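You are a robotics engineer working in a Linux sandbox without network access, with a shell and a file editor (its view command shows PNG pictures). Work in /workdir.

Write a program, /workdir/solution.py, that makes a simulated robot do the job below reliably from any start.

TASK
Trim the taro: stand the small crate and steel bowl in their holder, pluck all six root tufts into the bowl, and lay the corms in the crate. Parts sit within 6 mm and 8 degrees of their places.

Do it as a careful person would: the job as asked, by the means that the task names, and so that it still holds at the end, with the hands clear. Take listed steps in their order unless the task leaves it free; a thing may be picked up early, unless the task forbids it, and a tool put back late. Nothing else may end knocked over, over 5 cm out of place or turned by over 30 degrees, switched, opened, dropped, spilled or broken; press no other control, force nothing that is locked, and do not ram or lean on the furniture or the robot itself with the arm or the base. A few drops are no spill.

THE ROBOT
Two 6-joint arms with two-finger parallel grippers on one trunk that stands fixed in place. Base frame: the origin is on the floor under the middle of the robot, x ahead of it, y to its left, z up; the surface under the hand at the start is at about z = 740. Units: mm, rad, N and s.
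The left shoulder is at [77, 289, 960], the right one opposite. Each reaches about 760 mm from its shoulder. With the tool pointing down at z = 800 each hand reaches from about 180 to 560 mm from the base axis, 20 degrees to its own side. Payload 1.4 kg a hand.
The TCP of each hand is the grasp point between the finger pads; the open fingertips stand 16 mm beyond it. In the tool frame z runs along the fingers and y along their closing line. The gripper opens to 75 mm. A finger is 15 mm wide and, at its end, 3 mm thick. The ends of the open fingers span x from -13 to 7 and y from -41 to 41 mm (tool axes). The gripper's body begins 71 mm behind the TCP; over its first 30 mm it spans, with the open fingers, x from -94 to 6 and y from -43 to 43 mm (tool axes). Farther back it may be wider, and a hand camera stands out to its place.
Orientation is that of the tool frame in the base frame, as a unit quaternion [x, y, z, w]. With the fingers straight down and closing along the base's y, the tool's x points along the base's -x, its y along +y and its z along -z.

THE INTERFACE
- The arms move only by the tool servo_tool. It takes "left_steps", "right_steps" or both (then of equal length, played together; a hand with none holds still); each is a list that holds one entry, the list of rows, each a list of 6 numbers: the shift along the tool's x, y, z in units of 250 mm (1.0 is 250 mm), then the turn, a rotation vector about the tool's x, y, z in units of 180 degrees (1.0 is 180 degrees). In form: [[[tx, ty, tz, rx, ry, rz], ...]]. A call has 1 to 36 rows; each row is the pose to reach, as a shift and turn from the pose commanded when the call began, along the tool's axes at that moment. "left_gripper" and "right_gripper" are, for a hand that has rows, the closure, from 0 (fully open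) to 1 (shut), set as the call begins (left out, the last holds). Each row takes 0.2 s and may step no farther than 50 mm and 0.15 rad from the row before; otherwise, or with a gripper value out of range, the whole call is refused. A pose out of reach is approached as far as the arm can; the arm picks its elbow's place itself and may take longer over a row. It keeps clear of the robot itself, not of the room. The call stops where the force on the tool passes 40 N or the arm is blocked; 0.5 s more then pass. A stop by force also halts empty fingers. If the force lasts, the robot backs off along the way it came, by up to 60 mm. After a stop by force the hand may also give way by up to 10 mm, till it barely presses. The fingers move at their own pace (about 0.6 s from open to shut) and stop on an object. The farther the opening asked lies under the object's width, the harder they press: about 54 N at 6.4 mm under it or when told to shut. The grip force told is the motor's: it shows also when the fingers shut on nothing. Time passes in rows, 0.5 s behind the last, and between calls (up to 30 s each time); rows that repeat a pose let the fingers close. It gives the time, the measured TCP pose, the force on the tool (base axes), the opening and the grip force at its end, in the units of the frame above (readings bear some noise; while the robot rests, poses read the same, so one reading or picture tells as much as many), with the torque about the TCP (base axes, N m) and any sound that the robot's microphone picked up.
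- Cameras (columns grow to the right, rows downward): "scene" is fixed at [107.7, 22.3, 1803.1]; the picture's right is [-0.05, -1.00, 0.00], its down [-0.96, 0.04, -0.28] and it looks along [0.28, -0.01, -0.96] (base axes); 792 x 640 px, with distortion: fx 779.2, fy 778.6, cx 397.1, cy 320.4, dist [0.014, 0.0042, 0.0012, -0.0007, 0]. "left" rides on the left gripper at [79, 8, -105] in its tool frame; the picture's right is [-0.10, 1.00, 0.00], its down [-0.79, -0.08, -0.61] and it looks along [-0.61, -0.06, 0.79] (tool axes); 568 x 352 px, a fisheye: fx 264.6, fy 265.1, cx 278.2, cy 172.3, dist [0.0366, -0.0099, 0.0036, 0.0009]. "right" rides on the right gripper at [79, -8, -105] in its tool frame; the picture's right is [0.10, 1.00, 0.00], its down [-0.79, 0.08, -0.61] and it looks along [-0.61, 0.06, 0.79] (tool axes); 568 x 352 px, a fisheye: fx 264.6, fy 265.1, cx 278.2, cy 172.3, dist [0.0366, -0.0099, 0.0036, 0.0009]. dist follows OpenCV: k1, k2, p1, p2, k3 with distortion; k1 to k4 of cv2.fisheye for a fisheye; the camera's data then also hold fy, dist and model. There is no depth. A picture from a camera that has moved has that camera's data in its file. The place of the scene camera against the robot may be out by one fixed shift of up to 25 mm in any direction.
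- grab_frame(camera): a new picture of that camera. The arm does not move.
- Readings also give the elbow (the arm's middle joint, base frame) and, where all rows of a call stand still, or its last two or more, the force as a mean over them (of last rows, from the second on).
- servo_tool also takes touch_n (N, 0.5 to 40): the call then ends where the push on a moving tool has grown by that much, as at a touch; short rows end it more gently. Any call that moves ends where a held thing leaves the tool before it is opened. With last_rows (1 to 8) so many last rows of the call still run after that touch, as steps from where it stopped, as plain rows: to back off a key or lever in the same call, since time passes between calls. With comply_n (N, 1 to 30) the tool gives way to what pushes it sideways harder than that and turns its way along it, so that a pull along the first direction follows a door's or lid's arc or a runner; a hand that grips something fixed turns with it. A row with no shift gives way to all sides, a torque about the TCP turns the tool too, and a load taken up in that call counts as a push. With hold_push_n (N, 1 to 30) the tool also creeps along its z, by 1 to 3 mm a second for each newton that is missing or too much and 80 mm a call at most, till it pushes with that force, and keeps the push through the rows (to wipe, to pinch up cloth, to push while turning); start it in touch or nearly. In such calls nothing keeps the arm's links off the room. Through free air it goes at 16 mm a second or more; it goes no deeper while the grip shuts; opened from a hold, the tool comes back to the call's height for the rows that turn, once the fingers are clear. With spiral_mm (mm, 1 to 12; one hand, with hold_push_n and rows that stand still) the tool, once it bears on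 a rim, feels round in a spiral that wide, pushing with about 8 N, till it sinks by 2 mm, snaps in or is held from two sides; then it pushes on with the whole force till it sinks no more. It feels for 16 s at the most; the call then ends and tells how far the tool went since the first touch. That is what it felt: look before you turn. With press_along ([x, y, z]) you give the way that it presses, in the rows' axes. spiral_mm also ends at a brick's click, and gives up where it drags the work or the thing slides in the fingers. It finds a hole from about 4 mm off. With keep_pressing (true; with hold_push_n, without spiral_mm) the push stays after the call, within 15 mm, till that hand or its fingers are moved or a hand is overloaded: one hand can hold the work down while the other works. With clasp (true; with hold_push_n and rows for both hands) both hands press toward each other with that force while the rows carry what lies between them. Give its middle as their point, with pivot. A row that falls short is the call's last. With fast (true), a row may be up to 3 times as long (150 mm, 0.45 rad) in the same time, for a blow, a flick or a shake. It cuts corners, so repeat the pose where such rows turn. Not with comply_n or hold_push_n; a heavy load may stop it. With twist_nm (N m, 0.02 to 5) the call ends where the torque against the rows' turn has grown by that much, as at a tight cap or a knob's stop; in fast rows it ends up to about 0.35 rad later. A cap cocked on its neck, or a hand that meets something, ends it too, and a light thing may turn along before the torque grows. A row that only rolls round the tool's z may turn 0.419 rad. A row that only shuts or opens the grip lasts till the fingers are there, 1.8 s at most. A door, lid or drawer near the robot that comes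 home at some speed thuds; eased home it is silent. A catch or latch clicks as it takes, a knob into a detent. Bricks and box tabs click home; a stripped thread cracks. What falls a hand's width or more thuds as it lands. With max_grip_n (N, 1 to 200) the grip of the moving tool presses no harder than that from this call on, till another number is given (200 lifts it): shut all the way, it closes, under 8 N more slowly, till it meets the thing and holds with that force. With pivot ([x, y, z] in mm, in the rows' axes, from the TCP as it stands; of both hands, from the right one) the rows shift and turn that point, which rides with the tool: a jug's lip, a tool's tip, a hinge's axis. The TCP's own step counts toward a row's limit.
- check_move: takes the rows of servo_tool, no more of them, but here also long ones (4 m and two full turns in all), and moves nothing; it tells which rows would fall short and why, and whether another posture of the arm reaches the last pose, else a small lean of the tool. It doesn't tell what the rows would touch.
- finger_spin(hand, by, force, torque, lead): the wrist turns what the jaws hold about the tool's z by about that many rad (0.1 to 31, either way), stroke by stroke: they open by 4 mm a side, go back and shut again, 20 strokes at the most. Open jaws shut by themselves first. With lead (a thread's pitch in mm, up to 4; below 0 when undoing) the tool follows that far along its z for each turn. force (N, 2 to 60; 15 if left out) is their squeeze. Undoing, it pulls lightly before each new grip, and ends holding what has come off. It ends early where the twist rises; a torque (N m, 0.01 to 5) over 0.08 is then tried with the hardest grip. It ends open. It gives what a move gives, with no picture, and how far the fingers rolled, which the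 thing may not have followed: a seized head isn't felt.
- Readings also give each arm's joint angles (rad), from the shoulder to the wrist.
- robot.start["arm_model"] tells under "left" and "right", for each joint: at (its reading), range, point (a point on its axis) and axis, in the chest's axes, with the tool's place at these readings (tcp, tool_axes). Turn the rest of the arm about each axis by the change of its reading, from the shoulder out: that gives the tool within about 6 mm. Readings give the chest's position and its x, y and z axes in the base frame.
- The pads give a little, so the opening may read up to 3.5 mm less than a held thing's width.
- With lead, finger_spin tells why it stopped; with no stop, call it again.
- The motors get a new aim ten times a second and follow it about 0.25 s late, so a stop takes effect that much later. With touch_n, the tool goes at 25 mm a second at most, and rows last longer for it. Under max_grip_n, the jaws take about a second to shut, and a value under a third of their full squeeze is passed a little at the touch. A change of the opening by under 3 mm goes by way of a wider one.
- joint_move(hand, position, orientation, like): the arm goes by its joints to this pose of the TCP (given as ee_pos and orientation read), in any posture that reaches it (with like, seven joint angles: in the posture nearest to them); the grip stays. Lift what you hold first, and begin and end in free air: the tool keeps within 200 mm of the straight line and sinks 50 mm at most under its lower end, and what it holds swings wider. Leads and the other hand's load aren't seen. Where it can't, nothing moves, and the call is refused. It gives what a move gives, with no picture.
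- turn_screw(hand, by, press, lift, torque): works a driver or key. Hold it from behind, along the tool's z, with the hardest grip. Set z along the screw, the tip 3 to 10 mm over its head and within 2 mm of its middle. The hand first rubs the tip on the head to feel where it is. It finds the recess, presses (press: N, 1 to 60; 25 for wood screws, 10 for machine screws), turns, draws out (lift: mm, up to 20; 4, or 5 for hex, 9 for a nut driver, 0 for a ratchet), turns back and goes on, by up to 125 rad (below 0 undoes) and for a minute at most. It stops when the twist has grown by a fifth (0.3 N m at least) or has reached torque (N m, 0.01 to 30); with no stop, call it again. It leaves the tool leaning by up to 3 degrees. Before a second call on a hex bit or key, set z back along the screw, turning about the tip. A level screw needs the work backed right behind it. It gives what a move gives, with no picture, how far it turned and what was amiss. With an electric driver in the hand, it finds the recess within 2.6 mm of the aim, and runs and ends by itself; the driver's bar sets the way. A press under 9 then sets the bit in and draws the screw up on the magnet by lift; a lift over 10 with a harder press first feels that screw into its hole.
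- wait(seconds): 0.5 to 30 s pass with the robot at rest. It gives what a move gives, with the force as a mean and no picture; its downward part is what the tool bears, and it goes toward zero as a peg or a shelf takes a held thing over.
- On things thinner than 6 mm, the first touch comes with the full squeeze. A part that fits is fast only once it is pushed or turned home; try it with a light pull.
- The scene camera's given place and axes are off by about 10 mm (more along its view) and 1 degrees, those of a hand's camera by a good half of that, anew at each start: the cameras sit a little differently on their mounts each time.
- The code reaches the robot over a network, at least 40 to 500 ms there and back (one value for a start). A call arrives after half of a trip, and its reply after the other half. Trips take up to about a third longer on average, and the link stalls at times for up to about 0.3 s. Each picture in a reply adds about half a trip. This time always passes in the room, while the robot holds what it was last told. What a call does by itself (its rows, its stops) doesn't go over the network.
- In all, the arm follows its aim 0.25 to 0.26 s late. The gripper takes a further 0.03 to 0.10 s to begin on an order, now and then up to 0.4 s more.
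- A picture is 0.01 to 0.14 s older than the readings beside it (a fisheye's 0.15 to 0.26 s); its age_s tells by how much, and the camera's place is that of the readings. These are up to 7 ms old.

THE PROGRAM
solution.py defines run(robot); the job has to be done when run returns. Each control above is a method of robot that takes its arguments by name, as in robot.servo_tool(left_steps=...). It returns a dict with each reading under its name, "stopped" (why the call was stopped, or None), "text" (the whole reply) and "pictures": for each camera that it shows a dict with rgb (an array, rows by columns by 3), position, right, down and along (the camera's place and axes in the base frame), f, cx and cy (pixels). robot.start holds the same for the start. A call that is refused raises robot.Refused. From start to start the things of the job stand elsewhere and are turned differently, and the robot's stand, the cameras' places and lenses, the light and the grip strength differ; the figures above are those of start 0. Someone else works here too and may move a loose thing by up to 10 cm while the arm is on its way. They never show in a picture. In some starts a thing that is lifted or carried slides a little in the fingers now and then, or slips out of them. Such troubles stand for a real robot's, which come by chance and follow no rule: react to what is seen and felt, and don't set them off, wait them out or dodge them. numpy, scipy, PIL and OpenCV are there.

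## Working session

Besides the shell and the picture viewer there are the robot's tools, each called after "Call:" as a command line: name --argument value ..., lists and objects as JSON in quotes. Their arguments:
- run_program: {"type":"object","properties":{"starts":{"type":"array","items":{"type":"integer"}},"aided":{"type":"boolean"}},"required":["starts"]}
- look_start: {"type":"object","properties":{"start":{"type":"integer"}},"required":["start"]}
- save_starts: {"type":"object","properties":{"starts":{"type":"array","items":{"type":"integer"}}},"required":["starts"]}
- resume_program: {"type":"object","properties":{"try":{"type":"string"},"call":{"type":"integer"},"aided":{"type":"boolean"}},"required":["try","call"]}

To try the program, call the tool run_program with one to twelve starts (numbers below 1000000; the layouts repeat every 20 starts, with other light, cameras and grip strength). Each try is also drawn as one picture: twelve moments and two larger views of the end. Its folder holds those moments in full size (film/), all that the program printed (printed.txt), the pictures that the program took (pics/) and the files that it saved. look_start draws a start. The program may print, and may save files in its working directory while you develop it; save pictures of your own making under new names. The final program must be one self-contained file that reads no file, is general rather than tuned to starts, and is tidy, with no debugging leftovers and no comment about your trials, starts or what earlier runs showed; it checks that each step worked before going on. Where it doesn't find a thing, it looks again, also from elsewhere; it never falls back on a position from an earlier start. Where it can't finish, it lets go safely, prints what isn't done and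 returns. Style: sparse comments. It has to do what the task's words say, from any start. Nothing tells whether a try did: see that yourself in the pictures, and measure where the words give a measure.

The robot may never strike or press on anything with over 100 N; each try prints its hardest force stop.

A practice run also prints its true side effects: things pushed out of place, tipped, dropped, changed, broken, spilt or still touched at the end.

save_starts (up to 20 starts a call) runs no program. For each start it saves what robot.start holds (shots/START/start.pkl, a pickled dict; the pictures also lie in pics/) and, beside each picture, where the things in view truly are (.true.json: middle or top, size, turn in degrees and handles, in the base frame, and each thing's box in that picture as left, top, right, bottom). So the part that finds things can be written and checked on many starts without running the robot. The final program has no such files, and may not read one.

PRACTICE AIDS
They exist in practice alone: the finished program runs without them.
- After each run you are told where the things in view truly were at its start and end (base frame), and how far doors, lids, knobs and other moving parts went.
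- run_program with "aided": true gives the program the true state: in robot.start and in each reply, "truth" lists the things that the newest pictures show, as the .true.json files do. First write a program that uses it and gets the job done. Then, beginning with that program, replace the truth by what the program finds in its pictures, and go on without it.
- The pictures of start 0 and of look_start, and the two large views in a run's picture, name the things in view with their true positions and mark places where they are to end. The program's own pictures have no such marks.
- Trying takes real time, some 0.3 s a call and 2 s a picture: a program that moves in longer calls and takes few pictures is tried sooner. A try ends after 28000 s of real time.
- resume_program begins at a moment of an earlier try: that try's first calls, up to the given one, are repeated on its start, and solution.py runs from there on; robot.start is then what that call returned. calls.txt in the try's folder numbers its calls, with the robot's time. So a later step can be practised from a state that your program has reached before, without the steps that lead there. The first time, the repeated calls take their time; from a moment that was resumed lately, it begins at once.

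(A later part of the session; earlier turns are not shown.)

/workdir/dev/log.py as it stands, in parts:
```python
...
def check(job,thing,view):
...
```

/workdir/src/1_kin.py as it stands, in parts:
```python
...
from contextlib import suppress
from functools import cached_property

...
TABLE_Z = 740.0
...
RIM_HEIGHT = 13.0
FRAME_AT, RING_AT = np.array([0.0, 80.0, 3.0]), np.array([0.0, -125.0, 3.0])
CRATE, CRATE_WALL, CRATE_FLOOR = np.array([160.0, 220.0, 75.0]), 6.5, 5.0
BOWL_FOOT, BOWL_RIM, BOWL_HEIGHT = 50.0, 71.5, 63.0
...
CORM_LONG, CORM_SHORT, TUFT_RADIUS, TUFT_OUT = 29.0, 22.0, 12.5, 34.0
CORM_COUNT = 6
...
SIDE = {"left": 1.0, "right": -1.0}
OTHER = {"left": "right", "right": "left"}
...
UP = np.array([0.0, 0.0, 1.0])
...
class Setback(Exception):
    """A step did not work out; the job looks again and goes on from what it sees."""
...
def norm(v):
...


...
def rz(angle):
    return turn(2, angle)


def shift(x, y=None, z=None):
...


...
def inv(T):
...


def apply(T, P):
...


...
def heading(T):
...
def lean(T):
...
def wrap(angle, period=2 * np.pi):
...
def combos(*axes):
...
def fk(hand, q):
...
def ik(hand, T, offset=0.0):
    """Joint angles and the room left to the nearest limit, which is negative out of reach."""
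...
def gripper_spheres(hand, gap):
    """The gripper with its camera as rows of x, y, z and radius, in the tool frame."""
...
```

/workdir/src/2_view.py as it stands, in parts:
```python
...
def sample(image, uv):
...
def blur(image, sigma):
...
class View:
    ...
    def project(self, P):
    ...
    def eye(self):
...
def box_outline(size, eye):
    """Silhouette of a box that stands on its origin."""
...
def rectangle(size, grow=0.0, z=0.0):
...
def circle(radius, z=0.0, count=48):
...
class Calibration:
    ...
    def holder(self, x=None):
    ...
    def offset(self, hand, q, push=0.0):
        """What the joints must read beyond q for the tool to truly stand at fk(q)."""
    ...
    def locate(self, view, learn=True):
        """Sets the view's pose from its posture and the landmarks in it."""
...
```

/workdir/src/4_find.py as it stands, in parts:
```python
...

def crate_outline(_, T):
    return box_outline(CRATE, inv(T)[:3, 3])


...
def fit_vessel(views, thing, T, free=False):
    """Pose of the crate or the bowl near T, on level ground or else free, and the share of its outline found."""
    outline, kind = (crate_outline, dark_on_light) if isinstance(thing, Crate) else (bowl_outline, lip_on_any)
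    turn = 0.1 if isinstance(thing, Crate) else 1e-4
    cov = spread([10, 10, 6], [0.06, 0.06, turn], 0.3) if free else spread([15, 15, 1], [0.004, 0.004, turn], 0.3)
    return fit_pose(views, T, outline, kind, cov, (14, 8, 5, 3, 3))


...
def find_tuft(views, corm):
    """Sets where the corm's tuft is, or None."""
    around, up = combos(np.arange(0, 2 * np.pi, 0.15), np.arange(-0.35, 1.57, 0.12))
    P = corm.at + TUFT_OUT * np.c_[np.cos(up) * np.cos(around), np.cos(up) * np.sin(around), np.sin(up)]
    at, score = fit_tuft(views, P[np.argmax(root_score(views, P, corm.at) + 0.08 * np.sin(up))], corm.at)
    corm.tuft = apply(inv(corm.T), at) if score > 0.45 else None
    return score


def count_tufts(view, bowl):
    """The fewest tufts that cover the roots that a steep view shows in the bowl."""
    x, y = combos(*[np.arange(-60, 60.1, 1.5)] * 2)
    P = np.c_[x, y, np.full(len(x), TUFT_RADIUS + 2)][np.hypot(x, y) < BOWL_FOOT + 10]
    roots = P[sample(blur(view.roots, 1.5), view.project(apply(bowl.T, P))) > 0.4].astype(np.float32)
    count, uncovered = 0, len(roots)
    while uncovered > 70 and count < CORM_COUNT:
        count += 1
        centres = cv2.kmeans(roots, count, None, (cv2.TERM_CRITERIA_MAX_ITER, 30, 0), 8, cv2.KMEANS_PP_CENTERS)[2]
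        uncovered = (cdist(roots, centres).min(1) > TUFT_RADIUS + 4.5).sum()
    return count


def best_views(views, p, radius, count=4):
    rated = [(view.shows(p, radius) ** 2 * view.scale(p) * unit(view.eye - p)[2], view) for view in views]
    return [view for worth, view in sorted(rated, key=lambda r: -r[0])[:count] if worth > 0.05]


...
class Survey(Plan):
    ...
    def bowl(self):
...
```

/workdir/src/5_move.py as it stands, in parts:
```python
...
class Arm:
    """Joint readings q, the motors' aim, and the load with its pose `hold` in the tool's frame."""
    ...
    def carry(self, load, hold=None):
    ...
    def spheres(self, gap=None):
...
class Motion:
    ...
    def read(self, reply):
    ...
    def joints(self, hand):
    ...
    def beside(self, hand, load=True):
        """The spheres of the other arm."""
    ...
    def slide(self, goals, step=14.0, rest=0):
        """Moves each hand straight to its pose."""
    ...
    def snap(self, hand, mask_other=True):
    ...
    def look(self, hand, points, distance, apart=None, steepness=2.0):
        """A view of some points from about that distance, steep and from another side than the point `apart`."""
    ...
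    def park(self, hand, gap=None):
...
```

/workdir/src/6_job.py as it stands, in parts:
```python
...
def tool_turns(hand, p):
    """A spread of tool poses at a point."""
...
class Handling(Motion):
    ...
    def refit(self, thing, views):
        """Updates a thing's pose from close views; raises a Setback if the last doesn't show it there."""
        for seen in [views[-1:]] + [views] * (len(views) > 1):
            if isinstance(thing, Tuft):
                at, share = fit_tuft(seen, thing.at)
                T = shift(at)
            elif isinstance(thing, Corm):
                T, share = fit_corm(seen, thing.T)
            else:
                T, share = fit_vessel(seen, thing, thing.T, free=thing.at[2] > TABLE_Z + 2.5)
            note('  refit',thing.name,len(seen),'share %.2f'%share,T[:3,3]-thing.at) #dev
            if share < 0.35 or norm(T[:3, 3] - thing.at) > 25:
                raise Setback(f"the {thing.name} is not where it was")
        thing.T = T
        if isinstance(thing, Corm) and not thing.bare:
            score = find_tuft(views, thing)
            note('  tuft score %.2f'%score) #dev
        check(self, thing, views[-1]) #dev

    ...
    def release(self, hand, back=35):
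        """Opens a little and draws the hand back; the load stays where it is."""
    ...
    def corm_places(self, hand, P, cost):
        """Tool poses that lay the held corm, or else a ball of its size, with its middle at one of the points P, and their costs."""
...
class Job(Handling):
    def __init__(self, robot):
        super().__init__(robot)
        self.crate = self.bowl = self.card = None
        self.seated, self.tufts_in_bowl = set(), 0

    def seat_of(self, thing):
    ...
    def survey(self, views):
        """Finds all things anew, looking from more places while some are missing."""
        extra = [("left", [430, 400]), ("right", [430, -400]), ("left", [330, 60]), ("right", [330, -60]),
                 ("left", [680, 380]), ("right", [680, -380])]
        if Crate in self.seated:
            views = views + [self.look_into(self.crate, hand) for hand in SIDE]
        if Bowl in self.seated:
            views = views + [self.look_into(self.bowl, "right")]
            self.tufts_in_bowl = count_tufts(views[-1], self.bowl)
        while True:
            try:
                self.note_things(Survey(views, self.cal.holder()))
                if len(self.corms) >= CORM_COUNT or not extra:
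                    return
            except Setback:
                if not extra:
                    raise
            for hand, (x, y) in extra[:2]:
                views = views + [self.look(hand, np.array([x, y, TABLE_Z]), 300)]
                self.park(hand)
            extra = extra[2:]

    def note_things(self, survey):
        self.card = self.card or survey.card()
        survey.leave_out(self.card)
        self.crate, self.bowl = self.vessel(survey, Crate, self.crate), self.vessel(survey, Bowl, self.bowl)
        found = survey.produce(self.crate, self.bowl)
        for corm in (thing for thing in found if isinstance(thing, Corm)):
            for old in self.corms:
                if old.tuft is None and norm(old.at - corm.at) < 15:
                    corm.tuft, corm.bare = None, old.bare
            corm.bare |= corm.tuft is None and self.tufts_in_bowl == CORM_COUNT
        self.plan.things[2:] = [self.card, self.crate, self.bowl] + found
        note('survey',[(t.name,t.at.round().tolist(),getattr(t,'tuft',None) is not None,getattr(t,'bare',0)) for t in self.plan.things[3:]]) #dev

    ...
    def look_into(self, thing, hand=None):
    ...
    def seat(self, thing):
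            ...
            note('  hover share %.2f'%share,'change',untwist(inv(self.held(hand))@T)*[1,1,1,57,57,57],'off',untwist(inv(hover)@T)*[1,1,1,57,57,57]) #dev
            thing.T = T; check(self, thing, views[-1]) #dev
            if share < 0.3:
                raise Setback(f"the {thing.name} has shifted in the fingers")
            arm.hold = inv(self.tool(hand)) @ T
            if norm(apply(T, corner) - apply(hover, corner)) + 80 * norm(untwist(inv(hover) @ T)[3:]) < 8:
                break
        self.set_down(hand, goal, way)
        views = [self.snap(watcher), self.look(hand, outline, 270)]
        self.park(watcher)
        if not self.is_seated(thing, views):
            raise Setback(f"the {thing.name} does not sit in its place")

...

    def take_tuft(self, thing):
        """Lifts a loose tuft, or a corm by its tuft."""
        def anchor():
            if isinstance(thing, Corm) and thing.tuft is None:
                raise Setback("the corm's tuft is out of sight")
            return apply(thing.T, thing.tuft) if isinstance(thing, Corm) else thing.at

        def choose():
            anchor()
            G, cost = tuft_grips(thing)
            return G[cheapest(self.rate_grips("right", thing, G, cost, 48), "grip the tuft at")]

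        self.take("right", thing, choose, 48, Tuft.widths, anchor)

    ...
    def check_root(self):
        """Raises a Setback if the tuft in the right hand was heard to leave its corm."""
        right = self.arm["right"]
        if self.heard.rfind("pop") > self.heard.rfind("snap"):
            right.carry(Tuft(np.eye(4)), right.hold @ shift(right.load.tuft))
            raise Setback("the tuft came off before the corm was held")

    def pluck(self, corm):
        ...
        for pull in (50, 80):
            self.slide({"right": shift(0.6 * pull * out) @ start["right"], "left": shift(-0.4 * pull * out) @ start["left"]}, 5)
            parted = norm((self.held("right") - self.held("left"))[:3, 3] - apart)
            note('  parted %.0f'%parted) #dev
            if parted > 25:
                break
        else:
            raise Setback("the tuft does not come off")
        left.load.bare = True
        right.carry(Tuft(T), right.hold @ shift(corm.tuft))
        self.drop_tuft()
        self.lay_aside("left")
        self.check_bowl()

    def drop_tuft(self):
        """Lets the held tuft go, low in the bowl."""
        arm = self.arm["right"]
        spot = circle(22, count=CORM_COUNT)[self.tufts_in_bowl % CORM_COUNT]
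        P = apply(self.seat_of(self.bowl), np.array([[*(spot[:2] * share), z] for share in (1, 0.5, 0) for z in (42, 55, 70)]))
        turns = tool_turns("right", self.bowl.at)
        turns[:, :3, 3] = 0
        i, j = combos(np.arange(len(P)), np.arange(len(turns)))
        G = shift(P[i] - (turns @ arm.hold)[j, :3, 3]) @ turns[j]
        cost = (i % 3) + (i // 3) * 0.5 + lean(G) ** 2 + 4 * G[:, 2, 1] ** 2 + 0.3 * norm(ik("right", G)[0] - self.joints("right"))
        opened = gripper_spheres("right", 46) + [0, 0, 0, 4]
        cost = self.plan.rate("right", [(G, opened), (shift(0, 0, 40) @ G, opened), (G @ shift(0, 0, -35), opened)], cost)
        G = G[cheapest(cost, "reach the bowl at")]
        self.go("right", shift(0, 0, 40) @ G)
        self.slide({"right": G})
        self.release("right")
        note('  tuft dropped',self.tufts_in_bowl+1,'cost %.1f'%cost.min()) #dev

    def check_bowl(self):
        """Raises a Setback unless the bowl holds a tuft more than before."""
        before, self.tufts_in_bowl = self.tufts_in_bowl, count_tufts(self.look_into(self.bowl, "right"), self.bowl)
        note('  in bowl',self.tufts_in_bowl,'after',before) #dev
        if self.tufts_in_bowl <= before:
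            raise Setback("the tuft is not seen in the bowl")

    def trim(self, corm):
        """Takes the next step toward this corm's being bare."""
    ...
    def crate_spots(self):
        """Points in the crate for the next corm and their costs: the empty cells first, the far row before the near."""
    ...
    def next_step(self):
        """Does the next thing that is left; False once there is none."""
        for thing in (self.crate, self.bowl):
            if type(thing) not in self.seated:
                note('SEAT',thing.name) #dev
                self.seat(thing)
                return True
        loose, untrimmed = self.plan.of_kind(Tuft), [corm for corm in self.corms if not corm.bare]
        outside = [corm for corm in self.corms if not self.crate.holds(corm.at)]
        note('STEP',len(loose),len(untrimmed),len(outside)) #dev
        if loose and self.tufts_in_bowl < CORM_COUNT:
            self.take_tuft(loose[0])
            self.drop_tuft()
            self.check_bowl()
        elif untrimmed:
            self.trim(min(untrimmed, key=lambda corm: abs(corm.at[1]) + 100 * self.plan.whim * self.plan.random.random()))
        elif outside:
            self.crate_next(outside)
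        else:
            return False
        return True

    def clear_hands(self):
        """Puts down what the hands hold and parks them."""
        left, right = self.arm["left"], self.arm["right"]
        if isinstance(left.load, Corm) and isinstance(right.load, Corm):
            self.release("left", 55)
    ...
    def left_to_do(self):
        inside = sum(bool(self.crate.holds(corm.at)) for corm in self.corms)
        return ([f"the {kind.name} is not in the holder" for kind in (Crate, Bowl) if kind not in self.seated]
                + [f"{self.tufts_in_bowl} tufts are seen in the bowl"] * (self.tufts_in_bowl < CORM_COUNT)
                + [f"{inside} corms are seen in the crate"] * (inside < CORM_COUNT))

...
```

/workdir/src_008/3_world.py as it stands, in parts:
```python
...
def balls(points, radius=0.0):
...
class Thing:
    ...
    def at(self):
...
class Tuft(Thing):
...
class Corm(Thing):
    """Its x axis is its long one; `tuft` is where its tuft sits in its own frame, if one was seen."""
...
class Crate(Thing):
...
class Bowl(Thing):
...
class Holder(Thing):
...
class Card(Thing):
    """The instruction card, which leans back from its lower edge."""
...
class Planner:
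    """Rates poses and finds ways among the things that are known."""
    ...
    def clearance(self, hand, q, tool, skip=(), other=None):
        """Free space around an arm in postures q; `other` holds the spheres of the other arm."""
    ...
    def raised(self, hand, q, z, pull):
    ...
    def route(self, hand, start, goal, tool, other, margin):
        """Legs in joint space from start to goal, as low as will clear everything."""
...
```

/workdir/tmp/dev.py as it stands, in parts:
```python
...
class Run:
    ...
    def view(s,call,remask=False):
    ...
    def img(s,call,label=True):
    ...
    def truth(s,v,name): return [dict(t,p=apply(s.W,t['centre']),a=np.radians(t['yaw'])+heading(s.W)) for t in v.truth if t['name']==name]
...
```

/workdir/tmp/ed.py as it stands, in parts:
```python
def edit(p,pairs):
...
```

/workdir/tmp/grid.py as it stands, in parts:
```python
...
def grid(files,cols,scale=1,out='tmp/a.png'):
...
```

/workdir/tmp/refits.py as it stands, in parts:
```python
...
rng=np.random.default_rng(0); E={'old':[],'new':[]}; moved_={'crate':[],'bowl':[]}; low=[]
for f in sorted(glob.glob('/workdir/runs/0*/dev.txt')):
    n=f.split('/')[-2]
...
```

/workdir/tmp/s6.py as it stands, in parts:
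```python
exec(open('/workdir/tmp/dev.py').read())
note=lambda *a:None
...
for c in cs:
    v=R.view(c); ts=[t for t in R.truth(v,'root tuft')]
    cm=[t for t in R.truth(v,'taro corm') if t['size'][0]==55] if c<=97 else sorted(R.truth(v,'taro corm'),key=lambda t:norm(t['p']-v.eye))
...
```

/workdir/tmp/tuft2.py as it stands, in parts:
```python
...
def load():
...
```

View /workdir/tmp/a.png

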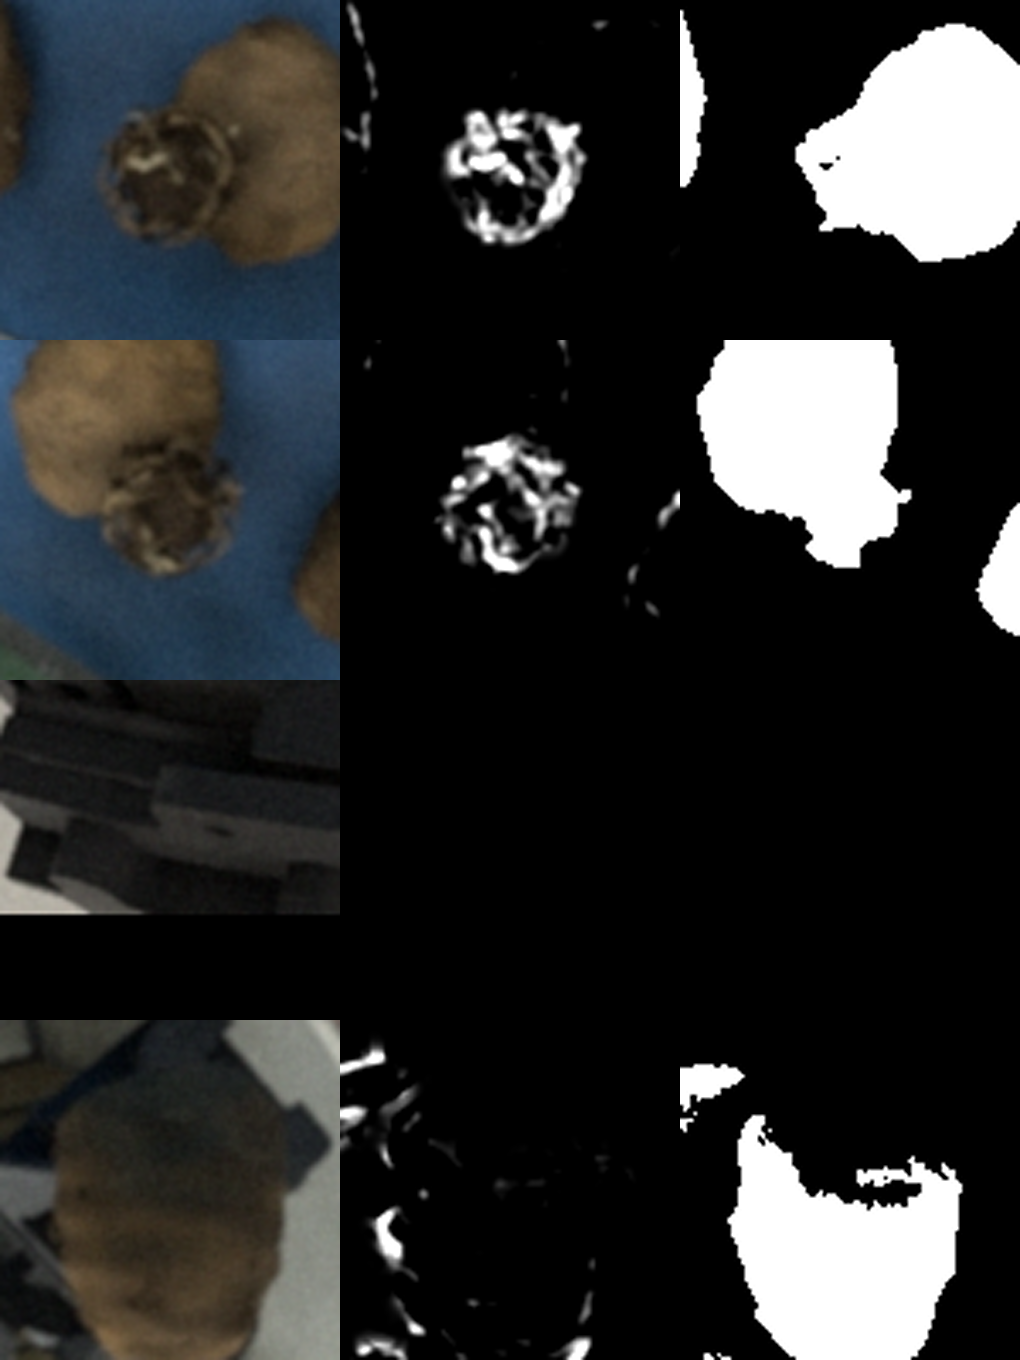

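```bash
cd /workdir && cat > tmp/bowls.py <<'E'
exec(open('/workdir/tmp/dev.py').read())
note=lambda *a:None
ims=[]; data=[]
for f in sorted(glob.glob('/workdir/runs/0*/dev.txt')):
    n=f.split('/')[-2]
    if n<'009' or not os.path.exists(f.replace('dev.txt','log.pkl')): continue
    R=None
    for l in open(f):
        w=l.split()
        if ' in bowl' in l:
            R=R or Run(n); c=int(w[0][1:]); v=R.view(c); bowl=Bowl(R.cal.holder()@shift(Bowl.place))
            ts=[t for t in R.truth(v,'root tuft') if norm((t['p']-bowl.at)[:2])<70]
            data.append((n,c,v,bowl.T,[t['p'] for t in ts]))
            k=count_tufts(v,bowl)
            if k!=len(ts):
                print(n,c,k,len(ts),[round(t['p'][2]-743) for t in ts])
                u=v.project(bowl.at+15*UP).round().astype(int)
                def crop(a): 
                    a=cv2.copyMakeBorder(a,90,90,90,90,cv2.BORDER_CONSTANT); return cv2.resize(a[u[1]:u[1]+180,u[0]:u[0]+180],None,fx=2,fy=2,interpolation=cv2.INTER_CUBIC)
                ims+=[crop(R.img(c,False)),crop(cv2.cvtColor((v.roots*255).astype(np.uint8),cv2.COLOR_GRAY2BGR))]
print(len(data)); grid(ims[:12],4,1)
E
python tmp/bowls.py
```

```text
010_start17 236 4 5 [18, 17, 18, 17, 41]
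010_start4 269 5 6 [22, 17, 17, 17, 17, 34]
63
```

View /workdir/tmp/a.png

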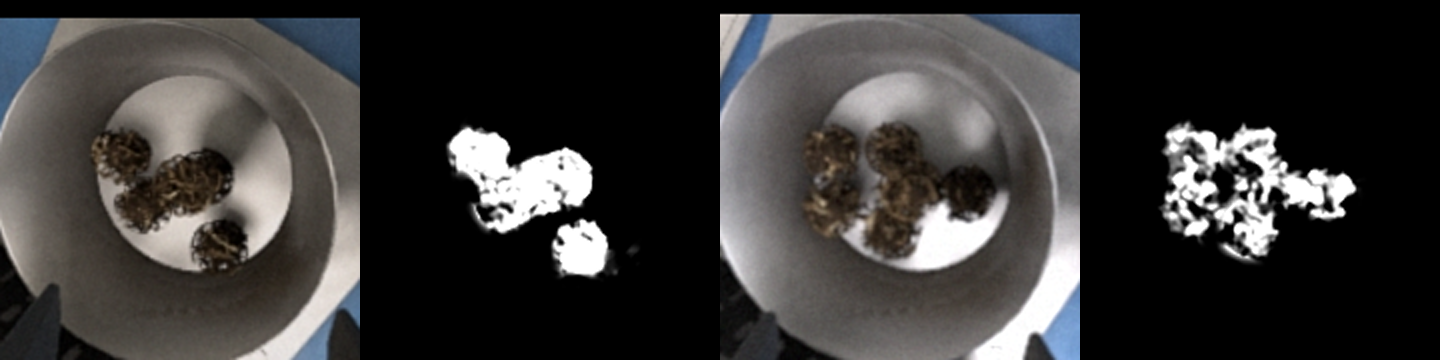

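```bash
cd /workdir && cat src/3_world.py; awk -F'[][ ]' '$2>=346 && $2<=372' runs/010_start12/dev.txt | cut -c1-200; grep -h SETBACK runs/010*/dev.txt runs/009*/dev.txt | cut -d']' -f2 | sort | uniq -c
```

```text
# ---------------------------------------------------------------- things

def box_distance(P, middle, half):
    d = np.abs(P - middle) - half
    return norm(np.maximum(d, 0)) + np.minimum(d.max(-1), 0)


def balls(points, radius=0.0):
    points = np.atleast_2d(points)
    return np.c_[points, np.full(len(points), radius)]


def moved(T, spheres):
    return np.c_[apply(T, spheres[:, :3]), spheres[:, 3]]


class Thing:
    """Something with a pose T; `spheres` outline it in its own frame, within `reach` of its origin."""
    spheres, reach, weight = balls(np.zeros(3)), 45.0, 0.0

    def __init__(self, T):
        self.T = T

    @property
    def at(self):
        return self.T[:3, 3]

    def distance(self, P):
        return (cdist(P, self.spheres[:, :3]) - self.spheres[:, 3]).min(1)


class Tuft(Thing):
    name, widths = "tuft", (14, 32)
    spheres = balls(np.zeros(3), TUFT_RADIUS)


class Corm(Thing):
    """Its x axis is its long one; `tuft` is where its tuft sits in its own frame, if one was seen."""
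    name, widths, weight = "corm", (30, 62), 0.6

    def __init__(self, T):
        self.T, self.tuft, self.bare = T, None, False

    @property
    def spheres(self):
        body = balls(np.outer([-1, 1], [CORM_LONG - CORM_SHORT + 1, 0, 0]), CORM_SHORT + 1)
        return body if self.tuft is None else np.vstack([body, balls(self.tuft, TUFT_RADIUS + 1)])


class Crate(Thing):
    name, widths, reach, weight, hand, place = "crate", (3, 11), 160.0, 2.2, "left", FRAME_AT
    spheres = balls(np.vstack([rectangle(CRATE, z=z)[::3] for z in (0, CRATE[2])]
                              + [np.c_[np.column_stack(combos([-50, 0, 50], [-75, -25, 25, 75])), np.zeros(12)]]))
    inside = rectangle(CRATE, -25, CRATE_FLOOR + CORM_SHORT)[::4]

    def holds(self, p):
        return (np.abs(apply(inv(self.T), p)[..., :2]) < CRATE[:2] / 2).all(-1)

    def distance(self, P):
        hollow = box_distance(P, UP * (CRATE_FLOOR + 200), np.r_[CRATE[:2] / 2 - CRATE_WALL, 200])
        return np.maximum(box_distance(P, UP * CRATE[2] / 2, CRATE / 2), -hollow)


class Bowl(Thing):
    name, widths, reach, weight, hand, place = "bowl", (1, 8), 100.0, 1.5, "right", RING_AT
    spheres = balls(np.vstack([circle(BOWL_FOOT, 0, 16), circle(BOWL_FOOT / 2, 0, 6), circle(BOWL_RIM, BOWL_HEIGHT, 20)]))
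    inside = circle(BOWL_FOOT, TUFT_RADIUS, 12)

    def holds(self, p):
        return norm(p[..., :2] - self.at[:2]) < BOWL_RIM - 10

    def distance(self, P):
        p, wall = np.c_[norm(P[:, :2]) - BOWL_FOOT, P[:, 2]], np.array([BOWL_RIM - BOWL_FOOT, BOWL_HEIGHT])
        side = norm(p - np.outer(np.clip(p @ wall / (wall @ wall), 0, 1), wall))
        return np.minimum(side, np.hypot(np.maximum(p[:, 0], 0), p[:, 1])) - 2


class Holder(Thing):
    reach = 240.0

    def distance(self, P):
        frame = np.maximum(box_distance(P, FRAME_AT, np.r_[CRATE[:2] / 2 + 10, RIM_HEIGHT - PLATE[2]]),
                           -box_distance(P, FRAME_AT, np.r_[CRATE[:2] / 2 + 3, 500]))
        ring = box_distance(np.c_[norm(P[:, :2] - RING_AT[:2]), P[:, 2]], [BOWL_FOOT + 7.5, 0], [3.5, RIM_HEIGHT])
        return np.minimum(box_distance(P, 0.0, np.r_[PLATE[:2] / 2, PLATE[2]]), np.minimum(frame, ring))


class Card(Thing):
    """The instruction card, which leans back from its lower edge."""
    reach = 450.0

    def __init__(self, T, width=CARD_WIDTH):
        self.T, self.width = T, width

    def distance(self, P):
        return box_distance(apply(ry(-CARD_LEAN), P), [60, 0, CARD_SLANT / 2], [60, self.width / 2, CARD_SLANT / 2])


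class Trunk(Thing):
    reach = 2000.0

    def distance(self, P):
        return box_distance(P, [0, 0, 500], [165, 432, 353])


# ---------------------------------------------------------------- planning

class Planner:
    """Rates poses and finds ways among the things that are known."""

    def __init__(self):
        self.things = [Trunk(np.eye(4))]
        self.floor = TABLE_Z + 110
        self.random, self.whim = np.random.default_rng(0), 0.0
        self.offset = {hand: np.zeros(6) for hand in SIDE}

    def of_kind(self, kind):
        return [thing for thing in self.things if isinstance(thing, kind)]

    def distance(self, P, skip=()):
        """Distance of points to the nearest thing, as far as it is under 90 mm."""
        flat = P.reshape(-1, 3)
        d = np.full(len(flat), 90.0)
        for thing in self.things:
            near = np.flatnonzero(norm(flat - thing.at) < thing.reach + 90)
            if thing not in skip and len(near):
                d[near] = np.minimum(d[near], thing.distance(apply(inv(thing.T), flat[near])))
        return d.reshape(P.shape[:-1])

    def clearance(self, hand, q, tool, skip=(), other=None):
        """Free space around an arm in postures q; `other` holds the spheres of the other arm."""
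        P, r = arm_spheres(hand, q, tool)
        d = np.minimum(self.distance(P, skip), P[..., 2] - self.floor + 6)
        d[:, 0] = 200
        if other is not None:
            d = np.minimum(d, [(cdist(p, other[0]) - other[1]).min(1) for p in P])
        return (d - r).min(1)

    def rate(self, hand, stages, cost=0.0, skip=(), other=None, enough=1):
        """Costs of candidates that each pass through stages of (poses, tool spheres).

        Infinite for those that won't do, and for some of those beyond the `enough` cheapest.
        """
        cost, postures = cost + self.whim * self.random.random(len(stages[0][0])), []
        for T, _ in stages:
            q, room = ik(hand, T, self.offset[hand])
            cost = np.where(room > 0.02, cost + 4 * np.exp(-np.abs(room) / 0.07) / len(stages), np.inf)
            postures.append(q)
        total, order = np.full(len(cost), np.inf), np.argsort(cost)[:np.isfinite(cost).sum()]
        for first in range(0, len(order), 100):
            part = order[first:first + 100]
            if (total < cost[part[0]] + first / 500).sum() >= enough:
                break
            total[part] = cost[part]
            for q, (_, tool) in zip(postures, stages):
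                if len(part):
                    free = self.clearance(hand, q[part], tool, skip, other)
                    total[part] += np.where(free > 0, 8 * np.exp(-np.abs(free) / 5) / np.sqrt(len(stages)), np.inf)
                    part = part[free > 0]
        return total

    def raised(self, hand, q, z, pull):
        T = fk(hand, q)
        inward = unit((shoulder(hand) - T[:3, 3]) * [1, 1, 0]) * pull
        q = ik(hand, shift(inward + UP * max(z - T[2, 3], 0)) @ T)[0]
        return np.clip(q, Q_LOW - self.offset[hand] + 0.03, Q_HIGH - self.offset[hand] - 0.03)

    def route(self, hand, start, goal, tool, other, margin):
        """Legs in joint space from start to goal, as low as will clear everything."""
        top = max(fk(hand, q)[2, 3] for q in (start, goal))
        ways = [[start, goal]]
        for lift, pull in itertools.product((0, 20, 45, 75, 120, 180), (0, 70)):
            a, b = (self.raised(hand, q, top + lift, pull) for q in (start, goal))
            ways += [[start, a, b, goal], [start, a, goal], [start, b, goal]]
        a, b = (self.raised(hand, q, top + 100, 40) for q in (start, goal))
        for r, z, tilt in itertools.product((230, 320), (900, 980), (0.2, 0.9)):
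            via = ik(hand, pointing([shoulder(hand)[0] + r, shoulder(hand)[1], z], 0.0, tilt))[0]
            ways.append([start, a, np.r_[a[0], via[1:]], np.r_[b[0], via[1:]], b, goal])
        best = (-np.inf, None)
        for way in ways:
            legs = [np.linspace(a, b, int(np.abs(b - a).max() / 0.04) + 3)
                    for a, b in zip(way, way[1:]) if np.abs(b - a).max() > 1e-4] or [np.array([start, goal])]
            path = np.vstack(legs)
            free = self.clearance(hand, path, tool, other=other)
            gone = np.r_[0, np.cumsum(norm(np.diff(fk(hand, path)[:, :3, 3], axis=0)))]
            wanted = np.minimum(margin, np.minimum(free[0] + 0.25 * gone, free[-1] + 0.25 * (gone[-1] - gone)) - 2)
            spare = (free - wanted).min()
            if spare >= 0:
                return legs
            if spare > best[0] and free.min() > min(4, free[0] - 2, free[-1] - 2):
                best = (spare, legs)
        if best[1] is None:
            raise Setback(f"no free way for the {hand} arm")
        return best[1]


def cheapest(cost, what):
    if not np.isfinite(cost).any():
        raise Setback(f"no free pose to {what}")
    return int(np.argmin(cost))
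[348 858s]   refit corm 1 share 0.90 [-0.04 -1.1  -0.05]
[348 858s]     truth err corm [ 1.1 -0.6 -1.1] yaw -8 tilt 161
[350 863s]   refit corm 1 share 1.00 [-0.46 -0.16 -0.16]
[350 863s]   refit corm 2 share 0.96 [-0.28  0.2  -0.11]
[350 863s]     truth err corm [ 0.8 -0.4 -1.2] yaw -9 tilt 161
[354 870s]     settle 2.6 -> 1.0 in 3
[355 871s]   shut left corm 38.6
[356 873s]   lay left cost 10.6 [-31.51 143.72  30.55] lean 17
[356 873s] SETBACK no free way for the left arm
[356 873s]   lay left cost 1.8 [-178.  144.   21.] lean 17
[357 878s]     settle 1.6 -> 1.6 in 0
[361 883s]   refit corm 1 share 0.93 [-2.04  0.82 -0.18]
[361 883s]     truth err corm [ 1.3 -0.5 -0.2] yaw -7 tilt 170
      1     note('SETBACK',setback) #dev
      2  SETBACK no free way for the left arm
      3  SETBACK something keeps the fingers from the bowl
     36  SETBACK something keeps the fingers from the corm
      1  SETBACK something keeps the fingers from the crate
      2  SETBACK stopped in row 1 (right hand): the force on the tool passed its limit at 40 N (the readings are from after the stop); the commanded pose is now the measured one
      2  SETBACK stopped in row 2 (right hand): the force on the tool passed its limit at 41 N (the readings are from after the stop); the commanded pose is now the measured one
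      3  SETBACK stopped in row 2 (right hand): the force on the tool passed its limit at 42 N (the readings are from after the stop); the commanded pose is now the measured one
      2  SETBACK stopped in row 2 (right hand): the force on the tool passed its limit at 43 N (the readings are from after the stop); the commanded pose is now the measured one
      1  SETBACK stopped in row 2 (right hand): the force on the tool passed its limit at 47 N (the readings are from after the stop); the commanded pose is now the measured one
      1  SETBACK stopped in row 2 (right hand): the force on the tool passed its limit at 48 N (the readings are from after the stop); the commanded pose is now the measured one
      1  SETBACK stopped in row 3 (right hand): the force on the tool passed its limit at 40 N (the readings are from after the stop); the commanded pose is now the measured one
      6  SETBACK stopped in row 3 (right hand): the force on the tool passed its limit at 41 N (the readings are from after the stop); the commanded pose is now the measured one
      5  SETBACK stopped in row 3 (right hand): the force on the tool passed its limit at 42 N (the readings are from after the stop); the commanded pose is now the measured one
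      3  SETBACK stopped in row 3 (right hand): the force on the tool passed its limit at 43 N (the readings are from after the stop); the commanded pose is now the measured one
      1  SETBACK stopped in row 3 (right hand): the force on the tool passed its limit at 44 N (the readings are from after the stop); the commanded pose is now the measured one
      1  SETBACK stopped in row 4 (left hand): the force on the tool passed its limit at 40 N (the readings are from after the stop); the commanded pose is now the measured one
      1  SETBACK stopped in row 4 (right hand): the force on the tool passed its limit at 40 N (the readings are from after the stop); the commanded pose is now the measured one
      1  SETBACK stopped in row 4 (right hand): the force on the tool passed its limit at 41 N (the readings are from after the stop); the commanded pose is now the measured one
      2  SETBACK stopped in row 4 (right hand): the force on the tool passed its limit at 42 N (the readings are from after the stop); the commanded pose is now the measured one
      1  SETBACK stopped in row 5 (left hand): the force on the tool passed its limit at 40 N (the readings are from after the stop); the commanded pose is now the measured one
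     15  SETBACK stopped in row 5 (right hand): the force on the tool passed its limit at 40 N (the readings are from after the stop); the commanded pose is now the measured one
      1  SETBACK stopped in row 5 (right hand): the force on the tool passed its limit at 42 N (the readings are from after the stop); the commanded pose is now the measured one
      1  SETBACK stopped in row 5 (right hand): the force on the tool passed its limit at 56 N (the readings are from after the stop); the commanded pose is now the measured one
      1  SETBACK the bowl has shifted in the fingers
      1  SETBACK the bowl is not in sight
      7  SETBACK the bowl is not where it was
      1  SETBACK the corm is not where it was
      2  SETBACK the crate does not sit in its place
      2  SETBACK the crate is not in sight
      2  SETBACK the crate is not where it was
      2  SETBACK the grip on the corm failed
     20  SETBACK the tuft came off before the corm was held
      2  SETBACK the tuft is not seen in the bowl
```

```bash
cd /workdir && cat tmp/fill.py | head -40; sed -n 60,235p src/1_kin.py | grep -n "^def \|^class " ; cat tmp/ed.py
```

```text
exec(open('/workdir/tmp/dev.py').read())
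note=lambda *a:None
def job_at(hx,hy):
    j=Job.__new__(Job); j.plan=plan=Planner(); plan.floor=TABLE_Z; H=shift(hx,hy,TABLE_Z)
    j.cal=Calibration(); j.cal.holder_guess=H; j.arm={h:Arm(h) for h in SIDE}
    j.crate=Crate(H@shift(FRAME_AT)); j.bowl=Bowl(H@shift(RING_AT)); plan.things+=[Holder(H),Card(H@shift(100,0,0),600),j.crate,j.bowl]
    return j
for hx,hy in ((620,-70),(620,-120),(620,-20),(620,-95)):
    j=job_at(hx,hy); print('holder',hx,hy)
    for n in range(6):
        t=time.time(); P,sc=j.crate_spots(); res={}
        for h in SIDE:
            G,c=j.corm_places(h,P,sc); res[h]=(c.min(),G[c.argmin()])
        h=min(res,key=lambda h:res[h][0]); G=res[h][1]
        # held level, long axis across the closing line
        x=unit(np.cross(G[:3,1],UP)); C=pose(apply(G,[-3,0,2]),np.column_stack([x,np.cross(UP,x),UP]))
        j.arm[h].gap=44; j.arm[h].carry(Corm(C),inv(G)@C); G,c=j.corm_places(h,P,sc); C=G[c.argmin()]@j.arm[h].hold; j.arm[h].carry(None)
        p=apply(inv(j.crate.T),C[:3,3])
        print('  ',h[0],'est %.1f %.1f real %.1f'%(res['left'][0],res['right'][0],c.min()),(p-[0,0,26]).round(),'lean %.0f'%np.degrees(lean(G[c.argmin()])),'%.1fs'%(time.time()-t))
        j.plan.things.append(Corm(shift(*C[:2,3],769)@rz(heading(C))))
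7:def rx(angle):
11:def ry(angle):
15:def rz(angle):
19:def shift(x, y=None, z=None):
26:def pose(p, R):
32:def inv(T):
37:def apply(T, P):
43:def twist(x):
47:def untwist(T):
51:def heading(T):
55:def lean(T):
59:def wrap(angle, period=2 * np.pi):
63:def combos(*axes):
67:def line(A, B, count=12):
72:def pointing(p, azimuth, tilt=0.0, roll=0.0):
79:def shoulder(hand):
83:def bearing(hand, p):
88:def chain(hand, q):
99:def fk(hand, q):
103:def ik(hand, T, offset=0.0):
123:def levers(hand, q, link, p):
132:def gravity_torque(hand, q):
138:def finger_edges(z):
146:def finger_points(gap, depths=(16, 10, 3, -5, -13, -22, -32, -43, -51, -58, -68)):
156:def gripper_spheres(hand, gap):
172:def arm_spheres(hand, q, tool):
def edit(p,pairs):
    p='/workdir/'+p; s=open(p).read()
    for a,b in pairs:
        if isinstance(a,tuple):
            i=s.index(a[0]); j=s.index(a[1],i) if a[1] else len(s); s=s[:i]+b+s[j:]
        else:
            assert s.count(a)==1,(a,s.count(a)); s=s.replace(a,b)
    open(p,'w').write(s)
```

```bash
cd /workdir && cat > tmp/way.py <<'E'
exec(open('/workdir/tmp/dev.py').read())
note=lambda *a:print(*a)
R=Run('010_start12'); j=Job.__new__(Job); j.plan=plan=Planner(); plan.floor=TABLE_Z; j.cal=R.cal; H=R.cal.holder()
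j.arm={h:Arm(h) for h in SIDE}; j.heard=''
for h in SIDE: plan.offset[h]=R.cal.offset(h,np.array([0.3,0.7,1.4,0.7,1.5,0.0]))
j.crate=Crate(H@shift(FRAME_AT)); j.bowl=Bowl(H@shift(RING_AT)); plan.things+=[Holder(H),Card(H@shift(130,0,0),600),j.crate,j.bowl]
j.read(R.log[355][2])
for a in j.arm.values(): a.aim=a.q.copy()
cs={}
for c in [c for c in R.calls if c<=350][-3:]:
    for t in R.truth(R.view(c),'taro corm'): cs[t['size'][0]]=t
tool=j.tool('left'); print(tool[:3,3],np.degrees(lean(tool)))
for t in cs.values():
    C=Corm(shift(t['p'])@rz(t['a'])); print(apply(inv(H),t['p']))
    if norm((t['p']-tool[:3,3])[:2])<20: j.arm['left'].carry(C,inv(tool)@shift(0,0,20)@C.T)
    else: plan.things.append(C)
arm=j.arm['left']; P,sc=j.crate_spots(); G,cost=j.corm_places('left',P,sc); G=G[cost.argmin()]; print(cost.min(),apply(inv(H),(G@arm.hold)[:3,3]),np.degrees(lean(G)))
s,g=j.joints('left'),ik('left',shift(0,0,30)@G)[0]
for nm,q in(('start',s),('goal',g)):
    print(nm,q,[plan.clearance('left',plan.raised('left',q,fk('left',q)[2,3]+dz,0)[None],arm.spheres())[0].round(1) for dz in range(0,130,10)])
try: print(len(plan.route('left',s,g,arm.spheres(),j.beside('left'),15)))
except Setback as e: print(e)
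E
python tmp/way.py
```

```text
[389.64  83.63 781.52] 17.05444304293854
[ 32. 141.  30.]
[-178.  149.   21.]
[-175.   32.   20.]
[-26.  77.  29.]
[31. 11. 29.]
[27. 77. 29.]
9.627407250438413 [-30. 146.  36.] 25.78310078088705
start [ 0.57  0.6   1.86  0.44  1.4  -0.6 ] [np.float64(24.0), np.float64(34.0), np.float64(35.0), np.float64(35.0), np.float64(35.0), np.float64(35.0), np.float64(35.0), np.float64(35.0), np.float64(35.0), np.float64(35.0), np.float64(35.0), np.float64(35.0), np.float64(35.0)]
goal [0.52 1.17 0.71 1.09 1.99 0.59] [np.float64(10.5), np.float64(10.5), np.float64(10.5), np.float64(9.4), np.float64(-0.1), np.float64(-14.4), np.float64(-24.7), np.float64(-14.9), np.float64(-13.8), np.float64(-12.6), np.float64(-9.9), np.float64(-3.4), np.float64(4.5)]
3
```

```bash
cd /workdir && cp -r src src_010 && cat > tmp/e1.py <<'E'
import sys; sys.path.insert(0,'/workdir/tmp')
from ed import edit
edit('src/1_kin.py',[("from functools import cached_property","from functools import cached_property, partial")])
edit('src/3_world.py',[
("(0, 20, 45, 75, 120, 180), (0, 70))","(0, 20, 45, 75, 120, 180), (0, 35, 70))"),
('''    """Something with a pose T; `spheres` outline it in its own frame, within `reach` of its origin."""
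    spheres, reach, weight = balls(np.zeros(3)), 45.0, 0.0
''','''    """Something with a pose T; `spheres` outline it in its own frame, within `reach` of its origin.

    A fit to a close view counts as a sighting from the score `sure` on.
    """
    spheres, reach, weight, sure = balls(np.zeros(3)), 45.0, 0.0, 0.35
'''),
('''    name, widths = "tuft", (14, 32)
''','''    name, widths, sure = "tuft", (14, 32), 0.22
'''),
('''    name, widths, reach, weight, hand, place = "crate", (3, 11), 160.0, 2.2, "left", FRAME_AT
''','''    name, widths, reach, weight, sure = "crate", (3, 11), 160.0, 2.2, 0.5
    hand, place, foot = "left", FRAME_AT, rectangle(CRATE)
'''),
('''    name, widths, reach, weight, hand, place = "bowl", (1, 8), 100.0, 1.5, "right", RING_AT
''','''    name, widths, reach, weight, sure = "bowl", (1, 8), 100.0, 1.5, 0.2
    hand, place, foot = "right", RING_AT, circle(BOWL_FOOT)
'''),
])
edit('src/4_find.py',[
('''def crate_outline(_, T):
    return box_outline(CRATE, inv(T)[:3, 3])
''','''def crate_outline(view, T, above):
    outline = box_outline(CRATE, inv(T)[:3, 3])
    return outline[:, apply(view.T @ T, outline[0])[:, 2] > above]
'''),
('''    outline, kind = (crate_outline, dark_on_light) if isinstance(thing, Crate) else (bowl_outline, lip_on_any)
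    turn = 0.1 if isinstance(thing, Crate) else 1e-4
''','''    outline, kind, turn = bowl_outline, lip_on_any, 1e-4
    if isinstance(thing, Crate):
        outline, kind, turn = partial(crate_outline, above=(TABLE_Z + RIM_HEIGHT + 3) * free), dark_on_light, 0.1
'''),
("if score > 0.45 else None\n    return score","if score > Tuft.sure else None\n    return score"),
(('def count_tufts','def best_views'),'''def tufts_in(view, bowl):
    """The places, in its frame, of the fewest tufts that cover the roots that a steep view shows in the bowl."""
    x, y = combos(*[np.arange(-60, 60.1, 1.5)] * 2)
    P = np.c_[x, y, np.full(len(x), TUFT_RADIUS + 2)][np.hypot(x, y) < BOWL_FOOT + 10]
    roots = P[sample(blur(view.roots, 1.5), view.project(apply(bowl.T, P))) > 0.4].astype(np.float32)
    centres, uncovered = np.zeros((0, 3)), len(roots)
    while uncovered > 70 and len(centres) < CORM_COUNT:
        centres = cv2.kmeans(roots, len(centres) + 1, None, (cv2.TERM_CRITERIA_MAX_ITER, 30, 0), 8, cv2.KMEANS_PP_CENTERS)[2]
        uncovered = (cdist(roots, centres).min(1) > TUFT_RADIUS + 4.5).sum()
    return centres


'''),
])
edit('src/6_job.py',[
("if share < 0.35 or norm(T[:3, 3] - thing.at) > 25:","if share < thing.sure / (1 + self.plan.whim / 3) or norm(T[:3, 3] - thing.at) > 25:"),
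('''        self.seated, self.tufts_in_bowl = set(), 0
''','''        self.seated, self.in_bowl, self.plucks, self.searches = set(), np.zeros((0, 3)), 0, 0
'''),
("            self.tufts_in_bowl = count_tufts(views[-1], self.bowl)\n","            self.in_bowl = tufts_in(views[-1], self.bowl)\n"),
(('''            for old in self.corms:
                if old.tuft is None''','        self.plan.things[2:]'),'''            for old in self.corms:
                if old.tuft is None and norm(old.at - corm.at) < 15:
                    corm.tuft, corm.bare = None, old.bare
            if max(self.plucks, len(self.in_bowl)) >= CORM_COUNT:
                corm.bare |= corm.tuft is None
'''),
(('''        views = [self.snap(watcher), self.look(hand, outline, 270)]''','    def take_tuft'),'''        if not self.is_seated(thing):
            raise Setback(f"the {thing.name} does not sit in its place")

    def is_seated(self, thing):
        """Looks at the crate or the bowl from several sides, and notes it if it stands flat within its rim."""
        seat, views = self.seat_of(thing), [self.snap(OTHER[thing.hand])]
        outline = apply(seat, thing.spheres[:, :3])
        for hand in (thing.hand, OTHER[thing.hand]):
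            self.park(OTHER[hand])
            views.append(self.look(hand, outline, 270))
            views.append(self.look(hand, outline, 270, views[-1].eye, steepness=1))
        for view in views:
            self.cal.locate(view)
        thing.T, share = fit_vessel(views, thing, thing.T, free=True)
        aside, raised = norm((thing.T - seat)[:2, 3]), apply(inv(seat) @ thing.T, thing.foot)[:, 2].max()
        askew = abs(wrap(heading(thing.T) - heading(seat), np.pi)) * isinstance(thing, Crate)
        note('  seated? share %.2f aside %.1f raised %.1f lean %.1f askew %.1f'%(share,aside,raised,np.degrees(lean(thing.T)),np.degrees(askew))) #dev
        check(self, thing, views[-1]) #dev
        if share > 0.3 and aside < 6 and raised < 5 and askew < 0.08:
            self.seated.add(type(thing))
        return type(thing) in self.seated

'''),
('''            right.carry(Tuft(np.eye(4)), right.hold @ shift(right.load.tuft))
''','''            right.carry(Tuft(np.eye(4)), right.hold @ shift(right.load.tuft))
            self.plucks += 1
'''),
('''        left.load.bare = True
''','''        left.load.bare = True
        self.plucks += 1
'''),
(('''        """Lets the held tuft go, low in the bowl."""''','        opened = gripper_spheres("right", 46)'),'''        """Lets the held tuft go, low over a free part of the bowl's floor."""
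        arm = self.arm["right"]
        spots = np.vstack([circle(29, count=12), circle(15, count=6), np.zeros(3)])
        crowded = 8 * np.exp(-(cdist(spots[:, :2], self.in_bowl[:, :2]) / 22) ** 2).sum(1) - norm(spots) / 30
        turns = tool_turns("right", self.bowl.at)
        turns = turns[(np.abs(turns[:, 2, 1]) < 0.4) & (ik("right", shift(0, 0, 45) @ turns)[1] > -0.1)]
        turns[:, :3, 3] = 0
        i, j, z = combos(np.arange(len(spots)), np.arange(len(turns)), [38, 48, 58, 70])
        G = shift(apply(self.seat_of(self.bowl), spots[i] + np.outer(z, UP)) - (turns @ arm.hold)[j, :3, 3]) @ turns[j]
        cost = crowded[i] + z / 12 + lean(G) ** 2 + 4 * G[:, 2, 1] ** 2 + 0.3 * norm(ik("right", G)[0] - self.joints("right"))
'''),
("self.tufts_in_bowl+1,'cost %.1f'%cost.min())","len(self.in_bowl)+1,'cost %.1f'%cost.min(),apply(inv(self.bowl.T),(G@hold)[:3,3])) "),
('''        self.slide({"right": G})
        self.release("right")
''','''        self.slide({"right": G})
        hold = arm.hold #dev
        self.release("right")
'''),
(('''        before, self.tufts_in_bowl =''','            raise Setback("the tuft is not seen in the bowl")'),'''        before, self.in_bowl = len(self.in_bowl), tufts_in(self.look_into(self.bowl, "right"), self.bowl)
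        note('  in bowl',len(self.in_bowl),'after',before) #dev
        if len(self.in_bowl) <= before:
'''),
(('''        if loose and self.tufts_in_bowl < CORM_COUNT:''','        elif outside:'),'''        if untrimmed:
            self.trim(min(untrimmed, key=lambda corm: abs(corm.at[1]) + 100 * self.plan.whim * self.plan.random.random()))
        elif loose and len(self.in_bowl) < CORM_COUNT:
            self.take_tuft(loose[self.plan.random.integers(len(loose))])
            self.drop_tuft()
            self.check_bowl()
        elif max(self.plucks, len(self.in_bowl)) < CORM_COUNT and self.searches < 2:
            self.searches += 1
            for corm in self.corms:
                corm.bare = False
            raise Setback("a tuft is missing")
'''),
('''[f"{self.tufts_in_bowl} tufts are seen in the bowl"] * (self.tufts_in_bowl < CORM_COUNT)''','''[f"{len(self.in_bowl)} tufts are seen in the bowl"] * (len(self.in_bowl) < CORM_COUNT)'''),
])
E
python tmp/e1.py; grep -n "tufts_in_bowl\|count_tufts" src/*.py; sed -n 160,182p src/1_kin.py
```

```text
def ik(hand, T, offset=0.0):
    """Joint angles and the room left to the nearest limit, which is negative out of reach."""
    s = SIDE[hand]
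    W = apply(T, [-44, 0, -166.3]) - shoulder(hand)
    azimuth = np.arctan2(W[..., 1], W[..., 0])
    A = rz(-azimuth) @ T
    pitch = np.arctan2(-A[..., 2, 2], A[..., 0, 2])
    swing = np.arcsin(np.clip(A[..., 1, 2], -1, 1))
    sin, cos = np.sin(pitch), np.cos(pitch)
    roll = np.arctan2(sin * A[..., 0, 1] + cos * A[..., 2, 1], -sin * A[..., 0, 0] - cos * A[..., 2, 0])
    r, h = np.hypot(W[..., 0], W[..., 1]) - 20 - 74 * cos, W[..., 2] + 74 * sin
    k = (r * r + h * h - UPPER_ARM ** 2 - FOREARM ** 2) / (2 * UPPER_ARM * FOREARM)
    bend = np.arccos(np.clip(k, -1, 1))
    q1 = np.arctan2(r, h) - np.arctan2(FOREARM * np.sin(bend), UPPER_ARM + FOREARM * np.cos(bend))
    q2 = bend + FOREARM_BEND
    q = np.stack([-s * azimuth, q1, q2, pitch - q1 - q2 + np.pi / 2, np.pi / 2 + s * swing, -s * roll], -1)
    room = np.minimum(q + offset - Q_LOW, Q_HIGH - q - offset) * [1, 1, 0.35, 1, 0.5, 1]
    return q, np.minimum(room.min(-1), np.minimum((r - 60) / 300, bend - 0.1))


def levers(hand, q, link, p):
```

```bash
cd /workdir && grep -h SOUND runs/00[78]*/dev.txt runs/010*/dev.txt | cut -d']' -f2- | sed 's/[0-9.]\+/N/g' | sort | uniq -c | sort -rn | head; grep -H "hover share" runs/00[789]*/dev.txt runs/010*/dev.txt | sed 's/.*runs.//; s/dev.txt://' | tr -d '[]' | awk '{d=sqrt($7^2+$8^2+$9^2); r=sqrt($10^2+$11^2+$12^2); if(d>7||r>5) print $1,$2,$5,"shift",d,"turn",r}' | head -30; grep -H "held share" runs/00[8]*/dev.txt runs/010*/dev.txt | sed 's/.*runs.//; s/dev.txt://' | tr -d '[]' | awk '{d=sqrt($6^2+$7^2+$8^2); if(d>9) print $1,$2,$5,"shift",d}' | head -20; grep -h "thud" runs/*/dev.txt | head
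```

```text
    108  SOUND heard pop
      1  SOUND heard pop, thud
007_start0/79 140s 0.70 shift 7.18833 turn 0.0538516
007_start1/133 246s 0.56 shift 11.7019 turn 0.02
007_start10/63 102s 0.87 shift 7.46874 turn 0.0316228
008_start6/83 196s 0.48 shift 7.43703 turn 1.05546
009_start12/54 139s 0.70 shift 9.40432 turn 0.883289
009_start15/77 196s 0.81 shift 9.0043 turn 4.16515
009_start17/77 188s 0.60 shift 7.84559 turn 1.94797
010_start13/75 207s 0.75 shift 7.26468 turn 1.25196
010_start25/57 135s 0.70 shift 7.3299 turn 0.811973
010_start25/84 187s 0.55 shift 7.39363 turn 0.228473
008_start11/157 358s 0.68 shift 9.83893
008_start6/160 376s 0.72 shift 11.3391
[81 141s] SOUND heard thud
[137 224s] SOUND heard thud
[290 669s] SOUND heard pop, thud
[228 636s] SOUND heard pop, thud
```

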